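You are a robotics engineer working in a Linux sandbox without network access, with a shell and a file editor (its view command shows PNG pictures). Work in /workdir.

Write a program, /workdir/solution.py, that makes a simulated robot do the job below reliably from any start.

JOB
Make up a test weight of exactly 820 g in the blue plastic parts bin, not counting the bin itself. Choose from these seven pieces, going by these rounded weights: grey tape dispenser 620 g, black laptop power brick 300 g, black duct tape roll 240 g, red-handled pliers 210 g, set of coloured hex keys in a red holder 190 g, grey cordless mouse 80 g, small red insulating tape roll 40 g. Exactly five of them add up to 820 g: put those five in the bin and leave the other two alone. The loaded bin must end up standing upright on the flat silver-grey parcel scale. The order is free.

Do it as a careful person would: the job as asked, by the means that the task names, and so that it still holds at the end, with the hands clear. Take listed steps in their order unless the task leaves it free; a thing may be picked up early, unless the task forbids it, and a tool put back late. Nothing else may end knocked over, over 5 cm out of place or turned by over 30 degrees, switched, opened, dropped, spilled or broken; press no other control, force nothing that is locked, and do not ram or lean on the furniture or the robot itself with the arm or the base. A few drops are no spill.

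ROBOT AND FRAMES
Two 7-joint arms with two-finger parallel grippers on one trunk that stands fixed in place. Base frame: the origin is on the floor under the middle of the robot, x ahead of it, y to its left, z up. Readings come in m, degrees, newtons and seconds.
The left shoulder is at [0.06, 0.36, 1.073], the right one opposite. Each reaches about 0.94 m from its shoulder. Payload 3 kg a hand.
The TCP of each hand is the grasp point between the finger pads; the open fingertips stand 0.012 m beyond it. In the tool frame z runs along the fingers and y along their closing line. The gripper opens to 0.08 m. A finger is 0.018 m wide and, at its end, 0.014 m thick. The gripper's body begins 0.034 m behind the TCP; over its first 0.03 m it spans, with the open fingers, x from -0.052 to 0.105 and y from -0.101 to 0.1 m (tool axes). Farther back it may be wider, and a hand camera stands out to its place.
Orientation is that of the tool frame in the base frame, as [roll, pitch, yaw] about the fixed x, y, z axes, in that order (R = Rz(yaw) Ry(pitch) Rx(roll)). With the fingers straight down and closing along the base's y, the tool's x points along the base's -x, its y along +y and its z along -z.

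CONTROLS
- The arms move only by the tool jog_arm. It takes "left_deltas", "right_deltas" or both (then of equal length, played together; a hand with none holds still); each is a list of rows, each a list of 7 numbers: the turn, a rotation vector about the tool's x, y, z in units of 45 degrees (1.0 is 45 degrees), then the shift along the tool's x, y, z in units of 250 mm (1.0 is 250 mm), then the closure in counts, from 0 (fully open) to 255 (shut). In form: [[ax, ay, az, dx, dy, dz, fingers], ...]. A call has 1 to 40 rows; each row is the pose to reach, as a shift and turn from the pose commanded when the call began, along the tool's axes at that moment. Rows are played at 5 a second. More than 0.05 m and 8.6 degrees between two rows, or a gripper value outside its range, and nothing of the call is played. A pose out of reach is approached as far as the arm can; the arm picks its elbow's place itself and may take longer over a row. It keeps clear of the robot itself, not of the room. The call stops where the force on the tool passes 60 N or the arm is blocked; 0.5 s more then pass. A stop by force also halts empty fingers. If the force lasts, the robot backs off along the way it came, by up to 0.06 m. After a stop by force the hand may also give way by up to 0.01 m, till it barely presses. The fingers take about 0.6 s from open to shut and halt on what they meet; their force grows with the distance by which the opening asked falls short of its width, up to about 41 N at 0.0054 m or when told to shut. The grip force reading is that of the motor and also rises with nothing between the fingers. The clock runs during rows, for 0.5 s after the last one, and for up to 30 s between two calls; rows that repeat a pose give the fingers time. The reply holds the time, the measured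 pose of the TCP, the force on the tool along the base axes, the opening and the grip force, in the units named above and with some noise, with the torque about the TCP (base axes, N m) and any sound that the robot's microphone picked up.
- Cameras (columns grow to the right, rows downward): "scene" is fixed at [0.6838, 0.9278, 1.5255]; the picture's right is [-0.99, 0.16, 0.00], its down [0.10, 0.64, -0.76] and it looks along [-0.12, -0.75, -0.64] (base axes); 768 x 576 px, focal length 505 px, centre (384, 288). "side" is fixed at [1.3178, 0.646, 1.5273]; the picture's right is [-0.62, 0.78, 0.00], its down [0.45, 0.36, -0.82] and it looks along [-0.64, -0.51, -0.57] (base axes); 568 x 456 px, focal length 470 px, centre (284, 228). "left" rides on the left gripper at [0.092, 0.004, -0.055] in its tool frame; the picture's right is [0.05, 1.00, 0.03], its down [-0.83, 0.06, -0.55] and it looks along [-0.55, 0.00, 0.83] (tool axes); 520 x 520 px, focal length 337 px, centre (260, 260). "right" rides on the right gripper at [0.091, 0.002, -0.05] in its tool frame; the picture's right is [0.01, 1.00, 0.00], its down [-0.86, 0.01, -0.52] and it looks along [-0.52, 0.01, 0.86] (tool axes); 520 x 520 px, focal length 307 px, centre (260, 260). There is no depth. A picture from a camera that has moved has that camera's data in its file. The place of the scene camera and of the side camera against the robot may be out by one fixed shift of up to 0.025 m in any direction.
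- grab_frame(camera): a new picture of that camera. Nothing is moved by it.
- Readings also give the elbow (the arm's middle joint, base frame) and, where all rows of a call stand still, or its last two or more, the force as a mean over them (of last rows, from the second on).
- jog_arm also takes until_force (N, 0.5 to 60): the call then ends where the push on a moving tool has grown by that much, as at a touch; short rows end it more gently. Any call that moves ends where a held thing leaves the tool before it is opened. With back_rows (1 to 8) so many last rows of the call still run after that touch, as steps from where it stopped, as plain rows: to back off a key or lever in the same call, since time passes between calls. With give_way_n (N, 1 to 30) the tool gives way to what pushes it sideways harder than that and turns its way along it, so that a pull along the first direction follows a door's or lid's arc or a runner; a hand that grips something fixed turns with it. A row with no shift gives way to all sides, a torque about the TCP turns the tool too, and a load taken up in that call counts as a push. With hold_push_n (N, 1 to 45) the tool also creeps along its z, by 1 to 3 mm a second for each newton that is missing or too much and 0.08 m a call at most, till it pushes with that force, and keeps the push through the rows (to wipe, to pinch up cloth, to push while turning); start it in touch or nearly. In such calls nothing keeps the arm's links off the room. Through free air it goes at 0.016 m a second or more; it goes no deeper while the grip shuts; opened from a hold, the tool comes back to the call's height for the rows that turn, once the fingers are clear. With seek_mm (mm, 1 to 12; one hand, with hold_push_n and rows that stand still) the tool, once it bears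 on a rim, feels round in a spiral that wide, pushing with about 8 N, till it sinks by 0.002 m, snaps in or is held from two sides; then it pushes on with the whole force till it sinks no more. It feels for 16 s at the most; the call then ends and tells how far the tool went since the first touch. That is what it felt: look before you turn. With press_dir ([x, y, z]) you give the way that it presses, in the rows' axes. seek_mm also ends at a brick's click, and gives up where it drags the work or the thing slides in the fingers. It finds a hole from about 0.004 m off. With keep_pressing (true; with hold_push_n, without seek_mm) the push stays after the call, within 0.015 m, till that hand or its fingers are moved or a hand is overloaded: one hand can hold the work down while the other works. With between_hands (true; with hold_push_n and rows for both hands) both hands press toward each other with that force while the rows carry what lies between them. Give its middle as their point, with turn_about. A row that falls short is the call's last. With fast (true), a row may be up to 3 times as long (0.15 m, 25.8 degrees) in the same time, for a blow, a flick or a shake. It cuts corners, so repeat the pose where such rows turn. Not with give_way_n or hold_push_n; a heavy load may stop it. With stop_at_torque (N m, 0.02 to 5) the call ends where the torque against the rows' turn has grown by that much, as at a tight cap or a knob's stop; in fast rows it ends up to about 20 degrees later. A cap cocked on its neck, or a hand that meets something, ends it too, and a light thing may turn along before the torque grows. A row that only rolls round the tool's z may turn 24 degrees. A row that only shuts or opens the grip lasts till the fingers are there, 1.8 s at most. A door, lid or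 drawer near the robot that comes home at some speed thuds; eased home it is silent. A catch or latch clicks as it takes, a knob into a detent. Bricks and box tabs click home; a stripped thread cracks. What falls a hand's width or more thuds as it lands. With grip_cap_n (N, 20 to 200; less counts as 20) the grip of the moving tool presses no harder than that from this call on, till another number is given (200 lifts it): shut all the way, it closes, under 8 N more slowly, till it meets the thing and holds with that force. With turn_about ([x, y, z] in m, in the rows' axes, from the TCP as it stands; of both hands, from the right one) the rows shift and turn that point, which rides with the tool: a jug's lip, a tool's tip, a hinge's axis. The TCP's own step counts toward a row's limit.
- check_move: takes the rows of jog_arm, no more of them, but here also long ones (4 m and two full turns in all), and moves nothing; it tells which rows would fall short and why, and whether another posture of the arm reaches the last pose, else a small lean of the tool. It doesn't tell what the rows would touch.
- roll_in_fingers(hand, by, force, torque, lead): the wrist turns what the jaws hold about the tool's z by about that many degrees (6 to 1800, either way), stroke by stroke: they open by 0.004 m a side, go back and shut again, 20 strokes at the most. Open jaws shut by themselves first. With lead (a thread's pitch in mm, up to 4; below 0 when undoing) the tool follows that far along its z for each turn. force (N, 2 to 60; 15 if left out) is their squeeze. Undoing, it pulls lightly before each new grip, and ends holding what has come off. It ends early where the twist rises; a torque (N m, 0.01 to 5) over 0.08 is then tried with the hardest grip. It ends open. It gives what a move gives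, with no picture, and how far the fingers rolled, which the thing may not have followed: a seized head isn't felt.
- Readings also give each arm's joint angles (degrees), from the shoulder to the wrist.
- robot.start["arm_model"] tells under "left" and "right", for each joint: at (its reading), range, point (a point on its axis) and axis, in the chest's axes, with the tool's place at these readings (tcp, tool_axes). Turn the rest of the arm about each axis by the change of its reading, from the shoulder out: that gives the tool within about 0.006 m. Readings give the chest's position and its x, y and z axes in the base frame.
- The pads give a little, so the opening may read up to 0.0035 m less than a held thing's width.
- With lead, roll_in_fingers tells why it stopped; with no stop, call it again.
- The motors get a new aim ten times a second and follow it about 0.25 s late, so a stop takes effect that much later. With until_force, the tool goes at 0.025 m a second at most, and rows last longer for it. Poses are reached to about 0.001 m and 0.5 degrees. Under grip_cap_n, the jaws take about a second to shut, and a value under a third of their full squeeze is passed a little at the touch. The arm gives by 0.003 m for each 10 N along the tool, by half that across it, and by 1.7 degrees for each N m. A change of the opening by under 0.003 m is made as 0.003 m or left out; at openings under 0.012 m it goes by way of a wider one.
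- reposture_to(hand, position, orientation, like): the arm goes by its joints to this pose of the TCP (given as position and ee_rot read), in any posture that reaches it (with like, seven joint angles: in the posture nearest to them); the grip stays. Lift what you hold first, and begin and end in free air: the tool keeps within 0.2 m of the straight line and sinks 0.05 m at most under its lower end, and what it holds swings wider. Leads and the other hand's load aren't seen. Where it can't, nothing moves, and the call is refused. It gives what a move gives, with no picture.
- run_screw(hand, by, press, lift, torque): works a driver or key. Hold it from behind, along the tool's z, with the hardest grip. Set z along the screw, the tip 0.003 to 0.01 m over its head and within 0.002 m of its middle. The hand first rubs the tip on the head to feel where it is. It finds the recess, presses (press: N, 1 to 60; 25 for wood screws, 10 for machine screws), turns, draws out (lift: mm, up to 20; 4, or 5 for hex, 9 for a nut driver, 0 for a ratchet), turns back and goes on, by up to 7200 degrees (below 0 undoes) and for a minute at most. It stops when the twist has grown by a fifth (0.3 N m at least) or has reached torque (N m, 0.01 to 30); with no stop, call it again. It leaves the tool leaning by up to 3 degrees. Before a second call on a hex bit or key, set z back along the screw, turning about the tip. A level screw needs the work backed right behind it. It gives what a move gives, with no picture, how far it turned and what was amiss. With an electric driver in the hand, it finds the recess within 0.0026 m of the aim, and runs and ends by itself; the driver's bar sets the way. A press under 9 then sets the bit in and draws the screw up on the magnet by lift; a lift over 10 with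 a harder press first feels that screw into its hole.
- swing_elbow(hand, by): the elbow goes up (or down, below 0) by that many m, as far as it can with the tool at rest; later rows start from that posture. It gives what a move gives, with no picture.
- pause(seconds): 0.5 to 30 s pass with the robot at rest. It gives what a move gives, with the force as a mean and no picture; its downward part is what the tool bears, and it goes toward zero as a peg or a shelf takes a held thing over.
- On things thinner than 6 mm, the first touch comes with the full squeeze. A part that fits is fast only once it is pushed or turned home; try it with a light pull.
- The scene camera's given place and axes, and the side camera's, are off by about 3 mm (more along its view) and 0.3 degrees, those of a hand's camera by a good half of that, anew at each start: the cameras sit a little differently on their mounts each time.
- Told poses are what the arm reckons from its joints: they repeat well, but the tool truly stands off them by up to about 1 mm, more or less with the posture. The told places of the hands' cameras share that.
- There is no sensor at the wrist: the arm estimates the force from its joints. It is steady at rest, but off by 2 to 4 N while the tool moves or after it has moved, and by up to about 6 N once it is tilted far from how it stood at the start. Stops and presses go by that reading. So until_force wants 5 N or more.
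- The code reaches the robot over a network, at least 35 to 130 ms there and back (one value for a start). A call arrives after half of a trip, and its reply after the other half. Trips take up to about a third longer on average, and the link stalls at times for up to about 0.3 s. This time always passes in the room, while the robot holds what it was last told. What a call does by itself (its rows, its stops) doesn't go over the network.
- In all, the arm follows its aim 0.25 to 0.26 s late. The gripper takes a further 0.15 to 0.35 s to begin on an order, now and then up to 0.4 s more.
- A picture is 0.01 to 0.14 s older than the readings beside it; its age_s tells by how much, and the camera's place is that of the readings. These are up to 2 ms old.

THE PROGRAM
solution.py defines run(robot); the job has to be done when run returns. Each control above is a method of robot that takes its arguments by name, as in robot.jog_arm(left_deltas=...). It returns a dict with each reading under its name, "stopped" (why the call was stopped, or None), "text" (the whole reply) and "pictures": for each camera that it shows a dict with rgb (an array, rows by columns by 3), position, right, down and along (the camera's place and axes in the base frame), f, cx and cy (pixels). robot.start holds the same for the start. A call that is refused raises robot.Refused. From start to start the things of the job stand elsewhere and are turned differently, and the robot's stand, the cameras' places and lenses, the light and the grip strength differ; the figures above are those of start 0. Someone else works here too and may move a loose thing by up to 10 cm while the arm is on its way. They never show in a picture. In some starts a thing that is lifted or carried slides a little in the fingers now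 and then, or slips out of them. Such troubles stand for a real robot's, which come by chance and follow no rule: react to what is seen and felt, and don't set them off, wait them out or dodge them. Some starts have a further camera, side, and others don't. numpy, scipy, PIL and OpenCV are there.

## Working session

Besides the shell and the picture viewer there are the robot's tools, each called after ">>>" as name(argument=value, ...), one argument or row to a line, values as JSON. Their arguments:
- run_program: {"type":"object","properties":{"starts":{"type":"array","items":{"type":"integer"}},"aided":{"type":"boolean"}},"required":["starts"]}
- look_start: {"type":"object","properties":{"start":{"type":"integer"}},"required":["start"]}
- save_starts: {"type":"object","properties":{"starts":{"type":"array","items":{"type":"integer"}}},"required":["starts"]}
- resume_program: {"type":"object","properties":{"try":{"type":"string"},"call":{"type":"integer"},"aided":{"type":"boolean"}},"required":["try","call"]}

Start 0 reads:
t: 0.0
left_position: [0.4406, 0.2989, 1.1847]
left_ee_rot: [179.9, 0.1, -179.8]
left_wrist_force: [0.0, 0.0, 0.0]
left_moment: [0.0, 0.0, 0.0]
left_finger_gap: 0.08
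left_grasp_force: 0.0
left_joint angles: [3.6, -31.7, 4.4, 132.8, 2.3, 78.7, 7.1]
left_elbow: [-0.037, 0.36, 1.3849]
right_position: [0.4843, -0.1746, 1.1657]
right_ee_rot: [-180.0, 0.0, 180.0]
right_wrist_force: [0.0, 0.0, 0.0]
right_moment: [0.0, 0.0, 0.0]
right_finger_gap: 0.08
right_grasp_force: 0.1
right_joint angles: [13.5, -17.8, 8.9, 123.5, 2.8, 74.2, 21.3]
right_elbow: [0.038, -0.352, 1.3992]
chest position: [-0.0001, 0.0001, 1.0728]
chest axes: [[1.0, 0.0003, 0.0], [-0.0003, 1.0, 0.0], [0.0, 0.0, 1.0]]
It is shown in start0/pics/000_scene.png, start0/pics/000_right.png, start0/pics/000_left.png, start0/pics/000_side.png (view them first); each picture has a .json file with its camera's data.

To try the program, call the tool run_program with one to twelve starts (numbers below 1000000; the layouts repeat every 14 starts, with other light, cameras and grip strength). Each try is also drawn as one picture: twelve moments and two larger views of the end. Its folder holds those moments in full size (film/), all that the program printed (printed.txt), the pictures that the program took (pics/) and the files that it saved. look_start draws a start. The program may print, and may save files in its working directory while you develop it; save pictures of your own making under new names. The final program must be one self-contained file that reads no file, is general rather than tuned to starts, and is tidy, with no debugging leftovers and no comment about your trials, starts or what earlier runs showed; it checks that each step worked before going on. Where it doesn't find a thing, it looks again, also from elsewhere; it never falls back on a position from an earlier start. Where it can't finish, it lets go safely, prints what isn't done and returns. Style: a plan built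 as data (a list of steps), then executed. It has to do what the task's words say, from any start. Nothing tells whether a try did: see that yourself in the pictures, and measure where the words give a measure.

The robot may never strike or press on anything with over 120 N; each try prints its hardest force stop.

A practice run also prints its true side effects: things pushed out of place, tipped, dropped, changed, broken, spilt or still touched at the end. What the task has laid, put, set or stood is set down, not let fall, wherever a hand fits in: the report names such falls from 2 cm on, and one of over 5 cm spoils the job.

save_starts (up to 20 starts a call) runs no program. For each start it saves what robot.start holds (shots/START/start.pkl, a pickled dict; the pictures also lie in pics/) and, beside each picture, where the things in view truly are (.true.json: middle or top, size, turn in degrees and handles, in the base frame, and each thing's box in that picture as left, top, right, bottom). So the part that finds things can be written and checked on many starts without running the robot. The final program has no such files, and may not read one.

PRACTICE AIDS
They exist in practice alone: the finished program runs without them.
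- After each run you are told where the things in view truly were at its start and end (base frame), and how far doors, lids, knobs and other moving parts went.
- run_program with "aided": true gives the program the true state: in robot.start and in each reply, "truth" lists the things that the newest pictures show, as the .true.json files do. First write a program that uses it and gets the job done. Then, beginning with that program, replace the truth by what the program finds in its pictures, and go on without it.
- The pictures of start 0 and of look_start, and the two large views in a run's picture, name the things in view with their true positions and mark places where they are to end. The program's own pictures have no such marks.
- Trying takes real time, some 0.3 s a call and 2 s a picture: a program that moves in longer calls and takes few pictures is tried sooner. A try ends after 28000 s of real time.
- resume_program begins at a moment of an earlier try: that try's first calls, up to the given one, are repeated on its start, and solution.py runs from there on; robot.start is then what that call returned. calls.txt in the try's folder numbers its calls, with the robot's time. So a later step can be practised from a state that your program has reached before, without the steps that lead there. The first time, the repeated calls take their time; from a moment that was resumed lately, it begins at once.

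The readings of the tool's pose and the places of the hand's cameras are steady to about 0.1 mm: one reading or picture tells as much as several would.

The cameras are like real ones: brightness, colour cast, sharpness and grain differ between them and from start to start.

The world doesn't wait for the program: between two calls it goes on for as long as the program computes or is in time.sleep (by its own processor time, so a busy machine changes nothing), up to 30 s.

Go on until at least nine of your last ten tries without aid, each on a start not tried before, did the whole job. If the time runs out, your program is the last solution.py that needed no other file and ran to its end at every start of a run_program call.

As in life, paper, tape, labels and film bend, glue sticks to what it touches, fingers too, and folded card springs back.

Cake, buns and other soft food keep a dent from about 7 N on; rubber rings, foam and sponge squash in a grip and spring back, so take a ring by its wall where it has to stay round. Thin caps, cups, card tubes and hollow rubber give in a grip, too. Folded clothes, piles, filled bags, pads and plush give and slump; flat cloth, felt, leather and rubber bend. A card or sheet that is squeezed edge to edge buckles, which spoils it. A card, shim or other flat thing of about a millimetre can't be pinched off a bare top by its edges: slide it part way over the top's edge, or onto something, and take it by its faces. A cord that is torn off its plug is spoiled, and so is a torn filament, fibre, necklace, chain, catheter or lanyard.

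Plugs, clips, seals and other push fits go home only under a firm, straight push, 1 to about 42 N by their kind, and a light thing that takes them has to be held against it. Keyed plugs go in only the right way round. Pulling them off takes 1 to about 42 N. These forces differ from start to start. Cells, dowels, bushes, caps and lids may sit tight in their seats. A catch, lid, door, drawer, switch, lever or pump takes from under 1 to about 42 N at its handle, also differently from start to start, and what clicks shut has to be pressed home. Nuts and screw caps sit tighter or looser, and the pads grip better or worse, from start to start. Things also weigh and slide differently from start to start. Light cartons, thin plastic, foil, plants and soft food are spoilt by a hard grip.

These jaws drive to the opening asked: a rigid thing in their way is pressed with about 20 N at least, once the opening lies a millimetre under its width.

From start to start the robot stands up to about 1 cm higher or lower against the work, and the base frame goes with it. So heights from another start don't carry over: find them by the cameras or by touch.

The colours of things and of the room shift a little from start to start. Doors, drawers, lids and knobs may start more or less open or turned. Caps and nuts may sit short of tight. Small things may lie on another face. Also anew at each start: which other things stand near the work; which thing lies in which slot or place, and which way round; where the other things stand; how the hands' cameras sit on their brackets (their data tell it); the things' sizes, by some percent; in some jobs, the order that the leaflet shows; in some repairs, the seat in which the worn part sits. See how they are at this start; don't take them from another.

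```bash
cd /workdir; ls -laR . | head -50; cat start0/pics/*.json; nproc; free -g; python3 -c "import sys; print(sys.version)"; pip list 2>/dev/null
```

```text
.:
total 16
drwxr-xr-x  4 agent agent 4096 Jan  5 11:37 .
drwxr-xr-x 22 root  root  4096 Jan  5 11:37 ..
drwxr-xr-x  2 agent agent 4096 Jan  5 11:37 pics
drwxr-xr-x  3 agent agent 4096 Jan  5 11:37 start0

./pics:
total 8
drwxr-xr-x 2 agent agent 4096 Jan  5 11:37 .
drwxr-xr-x 4 agent agent 4096 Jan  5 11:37 ..

./start0:
total 12
drwxr-xr-x 3 agent agent 4096 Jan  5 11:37 .
drwxr-xr-x 4 agent agent 4096 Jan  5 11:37 ..
drwxr-xr-x 2 agent agent 4096 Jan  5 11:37 pics

./start0/pics:
total 1888
drwxr-xr-x 2 agent agent   4096 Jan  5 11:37 .
drwxr-xr-x 3 agent agent   4096 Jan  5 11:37 ..
-rw-r--r-- 1 agent agent    199 Jan  1  1970 000_left.json
-rw-r--r-- 1 agent agent 404452 Jan  1  1970 000_left.png
-rw-r--r-- 1 agent agent    200 Jan  1  1970 000_right.json
-rw-r--r-- 1 agent agent 406186 Jan  1  1970 000_right.png
-rw-r--r-- 1 agent agent    198 Jan  1  1970 000_scene.json
-rw-r--r-- 1 agent agent 689200 Jan  1  1970 000_scene.png
-rw-r--r-- 1 agent agent    197 Jan  1  1970 000_side.json
-rw-r--r-- 1 agent agent 398316 Jan  1  1970 000_side.png
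{"position": [0.3487, 0.3022, 1.2394], "right": [-0.0541, 0.9981, -0.0306], "down": [0.8303, 0.0621, 0.5538], "along": [0.5546, 0.0045, -0.8321], "f": 337.3, "cx": 260.0, "cy": 260.0, "age_s": 0.034}{"position": [0.3926, -0.1724, 1.2167], "right": [-0.0099, 0.9999, -0.0006], "down": [0.8567, 0.0089, 0.5158], "along": [0.5158, 0.0046, -0.8567], "f": 307.0, "cx": 260.0, "cy": 260.0, "age_s": 0.029}{"position": [0.6838, 0.9278, 1.5255], "right": [-0.9872, 0.1592, 0.0], "down": [0.1026, 0.6365, -0.7644], "along": [-0.1217, -0.7547, -0.6447], "f": 504.8, "cx": 384.0, "cy": 288.0, "age_s": 0.112}{"position": [1.3178, 0.646, 1.5273], "right": [-0.6222, 0.7828, 0.0], "down": [0.4497, 0.3574, -0.8185], "along": [-0.6408, -0.5093, -0.5745], "f": 469.8, "cx": 284.0, "cy": 228.0, "age_s": 0.072}2
               total        used        free      shared  buff/cache   available
Mem:               3           0           3           0           0           3
Swap:              0           0           0
3.13.15 (main, Aug  5 2026, 12:25:43) [GCC 15.3.0]
```

View /workdir/start0/pics/000_scene.png

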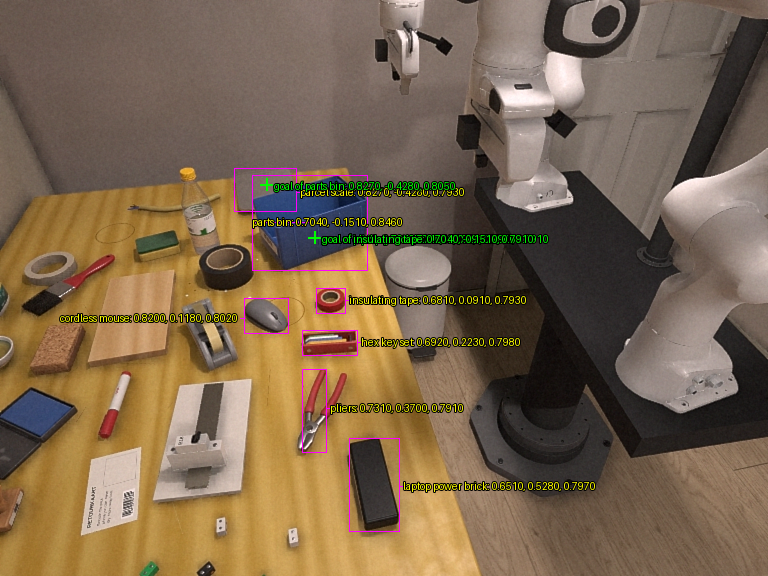

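View /workdir/start0/pics/000_right.png

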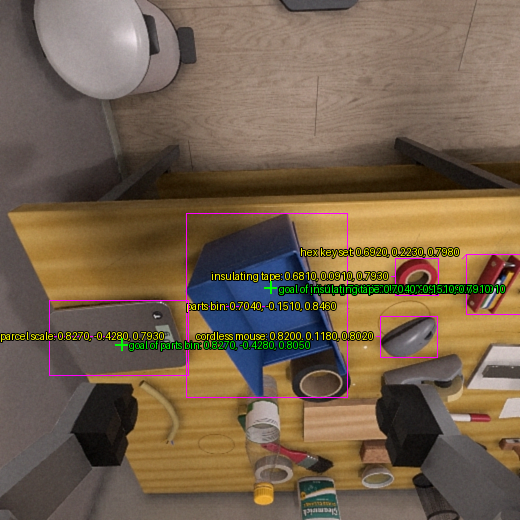

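View /workdir/start0/pics/000_left.png

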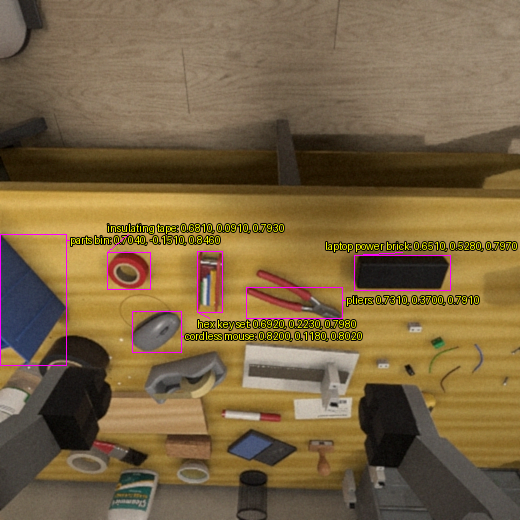

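View /workdir/start0/pics/000_side.png

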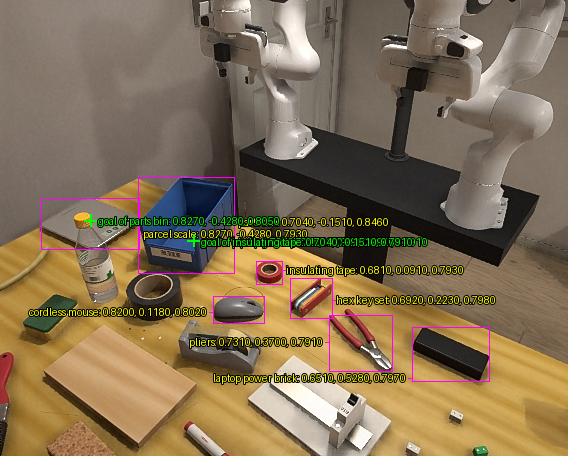

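>>> save_starts(
  starts=[0,1,2,3,4,5,6,7,8,9,10,11,12,13,14,15,16,17,18,19],
)

```text
shots/0: start.pkl, pics/000_scene.true.json, pics/000_right.true.json, pics/000_left.true.json, pics/000_side.true.json
shots/1: start.pkl, pics/000_scene.true.json, pics/000_right.true.json, pics/000_left.true.json, pics/000_side.true.json
shots/2: start.pkl, pics/000_scene.true.json, pics/000_right.true.json, pics/000_left.true.json, pics/000_side.true.json
shots/3: start.pkl, pics/000_scene.true.json, pics/000_right.true.json, pics/000_left.true.json, pics/000_side.true.json
shots/4: start.pkl, pics/000_scene.true.json, pics/000_right.true.json, pics/000_left.true.json, pics/000_side.true.json
shots/5: start.pkl, pics/000_scene.true.json, pics/000_right.true.json, pics/000_left.true.json, pics/000_side.true.json
shots/6: start.pkl, pics/000_scene.true.json, pics/000_right.true.json, pics/000_left.true.json, pics/000_side.true.json
shots/7: start.pkl, pics/000_scene.true.json, pics/000_right.true.json, pics/000_left.true.json, pics/000_side.true.json
shots/8: start.pkl, pics/000_scene.true.json, pics/000_right.true.json, pics/000_left.true.json, pics/000_side.true.json
shots/9: start.pkl, pics/000_scene.true.json, pics/000_right.true.json, pics/000_left.true.json, pics/000_side.true.json
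shots/10: start.pkl, pics/000_scene.true.json, pics/000_right.true.json, pics/000_left.true.json, pics/000_side.true.json
shots/11: start.pkl, pics/000_scene.true.json, pics/000_right.true.json, pics/000_left.true.json, pics/000_side.true.json
shots/12: start.pkl, pics/000_scene.true.json, pics/000_right.true.json, pics/000_left.true.json, pics/000_side.true.json
shots/13: start.pkl, pics/000_scene.true.json, pics/000_right.true.json, pics/000_left.true.json, pics/000_side.true.json
shots/14: start.pkl, pics/000_scene.true.json, pics/000_right.true.json, pics/000_left.true.json, pics/000_side.true.json
shots/15: start.pkl, pics/000_scene.true.json, pics/000_right.true.json, pics/000_left.true.json, pics/000_side.true.json
shots/16: start.pkl, pics/000_scene.true.json, pics/000_right.true.json, pics/000_left.true.json, pics/000_side.true.json
shots/17: start.pkl, pics/000_scene.true.json, pics/000_right.true.json, pics/000_left.true.json, pics/000_side.true.json
shots/18: start.pkl, pics/000_scene.true.json, pics/000_right.true.json, pics/000_left.true.json, pics/000_side.true.json
shots/19: start.pkl, pics/000_scene.true.json, pics/000_right.true.json, pics/000_left.true.json, pics/000_side.true.json
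```

```bash
cd /workdir; ls -R shots | head -40; python3 -c "
import numpy, scipy, cv2, PIL; print(numpy.__version__, scipy.__version__, cv2.__version__, PIL.__version__)"; python3 -c "import torch" ; python3 -c "import sklearn"; python3 -c "import matplotlib"; which gcc g++ cc; python3 -c "help('modules')" 2>/dev/null | head -80
```

```text
shots:
0
1
10
11
12
13
14
15
16
17
18
19
2
3
4
5
6
7
8
9

shots/0:
pics
start.pkl

shots/0/pics:
000_left.json
000_left.png
000_left.true.json
000_right.json
000_right.png
000_right.true.json
000_scene.json
000_scene.png
000_scene.true.json
000_side.json
000_side.png
000_side.true.json

2.3.5 1.16.1 4.12.0 12.3.0

Please wait a moment while I gather a list of all available modules...

OpenGL              _stat               fcntl               readline
PIL                 _statistics         filecmp             reprlib
__future__          _string             fileinput           resource
__hello__           _strptime           fnmatch             rlcompleter
__phello__          _struct             fractions           robot_link
_abc                _suggestions        fsspec              runpy
_aix_support        _symtable           ftplib              sched
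_android_support    _sysconfig          functools           scipy
_apple_support      _sysconfigdata__linux_x86_64-linux-gnu gc                  secrets
_ast                _testbuffer         genericpath         select
_asyncio            _testcapi           getopt              selectors
_bisect             _testclinic         getpass             shelve
_blake2             _testclinic_limited gettext             shlex
_bz2                _testexternalinspection glfw                shutil
_codecs             _testimportmultiple glob                signal
_codecs_cn          _testinternalcapi   graphlib            site
_codecs_hk          _testlimitedcapi    grp                 smtplib
_codecs_iso2022     _testmultiphase     gzip                socket
_codecs_jp          _testsinglephase    hashlib             socketserver
_codecs_kr          _thread             heapq               sqlite3
_codecs_tw          _threading_local    hmac                sre_compile
_collections        _tokenize           html                sre_constants
_collections_abc    _tracemalloc        http                sre_parse
_colorize           _typing             idlelib             ssl
_compat_pickle      _uuid               imaplib             stat
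_compression        _warnings           importlib           statistics
_contextvars        _weakref            importlib_resources string
_csv                _weakrefset         inspect             stringprep
_ctypes             _xxtestfuzz         io                  struct
_ctypes_test        _zoneinfo           ipaddress           subprocess
_curses             abc                 itertools           symtable
_curses_panel       absl                json                sys
_datetime           antigravity         keyword             sysconfig
_dbm                argparse            linecache           syslog
_decimal            array               locale              tabnanny
_elementtree        ast                 logging             tarfile
_functools          asyncio             lzma                tempfile
_gdbm               atexit              mailbox             termios
_hashlib            base64              marshal             test
_heapq              bdb                 math                textwrap
_imp                binascii            mimetypes           this
_interpchannels     bisect              mmap                threading
_interpqueues       builtins            modulefinder        time
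_interpreters       bz2                 mujoco              timeit
_io                 cProfile            multiprocessing     tkinter
_ios_support        calendar            netrc               token
_json               cmath               ntpath              tokenize
_locale             cmd                 nturl2path          tomllib
_lsprof             code                numbers             trace
_lzma               codecs              numpy               traceback
_markupbase         codeop              opcode              tracemalloc
_md5                collections         operator            tty
_multibytecodec     colorsys            optparse            turtle
_multiprocessing    compileall          os                  turtledemo
_opcode             concurrent          pathlib             types
_opcode_metadata    configparser        pdb                 typing
_operator           contextlib          pickle              typing_extensions
_osx_support        contextvars         pickletools         unicodedata
_pickle             copy                pkgutil             unittest
_posixshmem         copyreg             platform            urllib
_posixsubprocess    csv                 plistlib            uuid
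_py_abc             ctypes              poplib              venv
_pydatetime         curses              posix               warnings
_pydecimal          cv2                 posixpath           wave
_pyio               dataclasses         pprint              weakref
_pylong             datetime            profile             webbrowser
_pyrepl             dbm                 pstats              wsgiref
_queue              decimal             pty                 xml
_random             difflib             pwd                 xmlrpc
_sha1               dis                 py_compile          xxlimited
_sha2               doctest             pyclbr              xxlimited_35
_sha3               email               pydoc               xxsubtype
_signal             encodings           pydoc_data          zipapp
_sitebuiltins       ensurepip           pyexpat             zipfile
_socket             enum                queue               zipimport
_sqlite3            errno               quopri              zipp
_sre                etils               random              zlibTraceback (most recent call last):
  File "<string>", line 1, in <module>
    import torch
ModuleNotFoundError: No module named 'torch'
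Traceback (most recent call last):
  File "<string>", line 1, in <module>
    import sklearn
ModuleNotFoundError: No module named 'sklearn'
Traceback (most recent call last):
  File "<string>", line 1, in <module>
    import matplotlib
ModuleNotFoundError: No module named 'matplotlib'
which: no gcc in (/usr/local/sbin:/usr/local/bin:/usr/sbin:/usr/bin:/sbin:/bin)
which: no g++ in (/usr/local/sbin:/usr/local/bin:/usr/sbin:/usr/bin:/sbin:/bin)
which: no cc in (/usr/local/sbin:/usr/local/bin:/usr/sbin:/usr/bin:/sbin:/bin)
```

```bash
cd /workdir; cat shots/0/pics/000_scene.true.json; echo; python3 -c "
import pickle
s=pickle.load(open('shots/0/start.pkl','rb'))
for k,v in s.items():
    if k=='pictures':
        for c,p in v.items(): print(c,{a:(b if a!='rgb' else b.shape) for a,b in p.items()})
    else: print(k,repr(v))
"
```

```text
{"time_s": 0.0, "things": [{"name": "laptop power brick", "centre": [0.651, 0.528, 0.797], "size": [0.135, 0.052, 0.028], "yaw": 94.0, "tilt": 0, "foot_top_z": [0.784, 0.811], "box": [349, 438, 399, 531]}, {"name": "parts bin", "centre": [0.704, -0.151, 0.846], "size": [0.15, 0.235, 0.125], "yaw": 113.0, "tilt": 0, "foot_top_z": [0.784, 0.909], "handles": [[0.809, -0.106, 0.848]], "box": [252, 175, 367, 270]}, {"name": "hex key set", "centre": [0.692, 0.223, 0.798], "size": [0.105, 0.036, 0.028], "yaw": 176.0, "tilt": 0, "foot_top_z": [0.784, 0.812], "box": [302, 330, 357, 355]}, {"name": "pliers", "centre": [0.731, 0.37, 0.791], "size": [0.173, 0.04, 0.016], "yaw": 67.0, "tilt": 1, "foot_top_z": [0.782, 0.801], "handles": [[0.708, 0.336, 0.791]], "box": [302, 369, 326, 452]}, {"name": "cordless mouse", "centre": [0.82, 0.118, 0.802], "size": [0.059, 0.112, 0.036], "yaw": 42.0, "tilt": 0, "foot_top_z": [0.784, 0.819], "box": [244, 298, 288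, 333]}, {"name": "insulating tape", "centre": [0.681, 0.091, 0.793], "size": [0.062, 0.062, 0.019], "yaw": -102.0, "tilt": 0, "foot_top_z": [0.784, 0.803], "box": [316, 288, 345, 313]}, {"name": "parcel scale", "centre": [0.827, -0.428, 0.793], "size": [0.17, 0.22, 0.018], "yaw": -172.0, "tilt": 0, "foot_top_z": [0.784, 0.802], "box": [234, 168, 296, 211]}]}
stopped None
text 't: 0.0\nleft_position: [0.4406, 0.2989, 1.1847]\nleft_ee_rot: [179.9, 0.1, -179.8]\nleft_wrist_force: [0.0, 0.0, 0.0]\nleft_moment: [0.0, 0.0, 0.0]\nleft_finger_gap: 0.08\nleft_grasp_force: 0.0\nleft_joint angles: [3.6, -31.7, 4.4, 132.8, 2.3, 78.7, 7.1]\nleft_elbow: [-0.037, 0.36, 1.3849]\nright_position: [0.4843, -0.1746, 1.1657]\nright_ee_rot: [-180.0, 0.0, 180.0]\nright_wrist_force: [0.0, 0.0, 0.0]\nright_moment: [0.0, 0.0, 0.0]\nright_finger_gap: 0.08\nright_grasp_force: 0.1\nright_joint angles: [13.5, -17.8, 8.9, 123.5, 2.8, 74.2, 21.3]\nright_elbow: [0.038, -0.352, 1.3992]\nchest position: [-0.0001, 0.0001, 1.0728]\nchest axes: [[1.0, 0.0003, 0.0], [-0.0003, 1.0, 0.0], [0.0, 0.0, 1.0]]'
t 0.0
left_position [0.4406, 0.2989, 1.1847]
left_ee_rot [179.9, 0.1, -179.8]
left_wrist_force [0.0, 0.0, 0.0]
left_moment [0.0, 0.0, 0.0]
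left_finger_gap 0.08
left_grasp_force 0.0
left_joint angles [3.6, -31.7, 4.4, 132.8, 2.3, 78.7, 7.1]
left_elbow [-0.037, 0.36, 1.3849]
right_position [0.4843, -0.1746, 1.1657]
right_ee_rot [-180.0, 0.0, 180.0]
right_wrist_force [0.0, 0.0, 0.0]
right_moment [0.0, 0.0, 0.0]
right_finger_gap 0.08
right_grasp_force 0.1
right_joint angles [13.5, -17.8, 8.9, 123.5, 2.8, 74.2, 21.3]
right_elbow [0.038, -0.352, 1.3992]
chest position [-0.0001, 0.0001, 1.0728]
chest axes [[1.0, 0.0003, 0.0], [-0.0003, 1.0, 0.0], [0.0, 0.0, 1.0]]
scene {'position': array([0.6838, 0.9278, 1.5255]), 'right': array([-0.9872,  0.1592,  0.    ]), 'down': array([ 0.1026,  0.6365, -0.7644]), 'along': array([-0.1217, -0.7547, -0.6447]), 'f': 504.8, 'cx': 384.0, 'cy': 288.0, 'age_s': 0.112, 'rgb': (576, 768, 3)}
right {'position': array([ 0.3926, -0.1724,  1.2167]), 'right': array([-9.900e-03,  9.999e-01, -6.000e-04]), 'down': array([0.8567, 0.0089, 0.5158]), 'along': array([ 0.5158,  0.0046, -0.8567]), 'f': 307.0, 'cx': 260.0, 'cy': 260.0, 'age_s': 0.029, 'rgb': (520, 520, 3)}
left {'position': array([0.3487, 0.3022, 1.2394]), 'right': array([-0.0541,  0.9981, -0.0306]), 'down': array([0.8303, 0.0621, 0.5538]), 'along': array([ 0.5546,  0.0045, -0.8321]), 'f': 337.3, 'cx': 260.0, 'cy': 260.0, 'age_s': 0.034, 'rgb': (520, 520, 3)}
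side {'position': array([1.3178, 0.646 , 1.5273]), 'right': array([-0.6222,  0.7828,  0.    ]), 'down': array([ 0.4497,  0.3574, -0.8185]), 'along': array([-0.6408, -0.5093, -0.5745]), 'f': 469.8, 'cx': 284.0, 'cy': 228.0, 'age_s': 0.072, 'rgb': (456, 568, 3)}
arm_model {'left': {'at': [3.61, -31.73, 4.4, 132.83, 2.25, 78.73, 7.05], 'range': [[-164.0, 164.0], [-99.0, 99.0], [-164.0, 164.0], [6.0, 174.0], [-164.0, 164.0], [-33.0, 179.0], [-209.0, 119.0]], 'point': [[0.06, 0.36, 0.0], [0.06, 0.36, 0.0], [-0.1059, 0.3705, 0.2688], [-0.0364, 0.3597, 0.312], [0.353, 0.3092, 0.3185], [0.353, 0.3092, 0.3185], [0.4406, 0.2988, 0.2117]], 'axis': [[0.0, 0.0, -1.0], [0.063, 0.998, 0.0], [0.5249, -0.0331, -0.8505], [0.1279, 0.991, 0.0404], [-0.974, 0.1179, 0.1936], [0.1205, 0.9927, 0.0018], [-0.002, -0.0015, 1.0]], 'slides': [False, False, False, False, False, False, False], 'tcp': [0.4408, 0.2989, 0.1117], 'tool_axes': [[-1.0, -0.0023, -0.002], [-0.0023, 1.0, 0.0015], [0.002, 0.0015, -1.0]]}, 'right': {'at': [13.49, -17.85, 8.92, 123.54, 2.82, 74.17, 21.25], 'range': [[-164.0, 164.0], [-99.0, 99.0], [-164.0, 164.0], [6.0, 174.0], [-164.0, 164.0], [-33.0, 179.0], [-209.0, 119.0]], 'point': [[0.06, -0.36, 0.0], [0.06, -0.36, 0.0], [-0.0342, -0.3826, 0.3008], [0.0383, -0.3521, 0.3258], [0.4022, -0.2065, 0.2999], [0.4022, -0.2065, 0.2999], [0.4841, -0.1747, 0.1929]], 'axis': [[0.0, 0.0, 1.0], [-0.2332, 0.9724, 0.0], [-0.298, -0.0715, 0.9519], [-0.3739, 0.9262, -0.0475], [0.8967, 0.3479, -0.2737], [-0.3618, 0.9323, -0.0002], [-0.0008, -0.0005, -1.0]], 'slides': [False, False, False, False, False, False, False], 'tcp': [0.484, -0.1747, 0.0929], 'tool_axes': [[-1.0, 0.0007, 0.0008], [0.0007, 1.0, -0.0005], [-0.0008, -0.0005, -1.0]]}}
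```

```bash
cd /workdir; mkdir -p dev view; cat > dev/mont.py <<'E'
import sys, numpy as np, cv2
def mont(files, out, cols, scale=1.0, labels=None):
    ims=[cv2.imread(f) if isinstance(f,str) else f for f in files]
    ims=[cv2.resize(i,None,fx=scale,fy=scale,interpolation=cv2.INTER_AREA if scale<1 else cv2.INTER_CUBIC) if scale!=1 else i.copy() for i in ims]
    h=max(i.shape[0] for i in ims); w=max(i.shape[1] for i in ims)
    rows=(len(ims)+cols-1)//cols
    M=np.zeros((rows*h,cols*w,3),np.uint8)
    for k,i in enumerate(ims):
        if labels: cv2.putText(i,str(labels[k]),(4,16),0,0.5,(0,255,0),1)
        M[k//cols*h:k//cols*h+i.shape[0],k%cols*w:k%cols*w+i.shape[1]]=i
    cv2.imwrite(out,M)
if __name__=='__main__':
    mont(sys.argv[4:],sys.argv[1],int(sys.argv[2]),float(sys.argv[3]),labels=[f[-28:] for f in sys.argv[4:]])
E
python3 dev/mont.py view/a.png 2 1 shots/{1,2,3,4}/pics/000_scene.png
python3 dev/mont.py view/b.png 2 1 shots/{5,6,7,8}/pics/000_scene.png
python3 dev/mont.py view/c.png 2 1 shots/{9,10,11,12,13,14}/pics/000_scene.png
```

```text
(no output)
```

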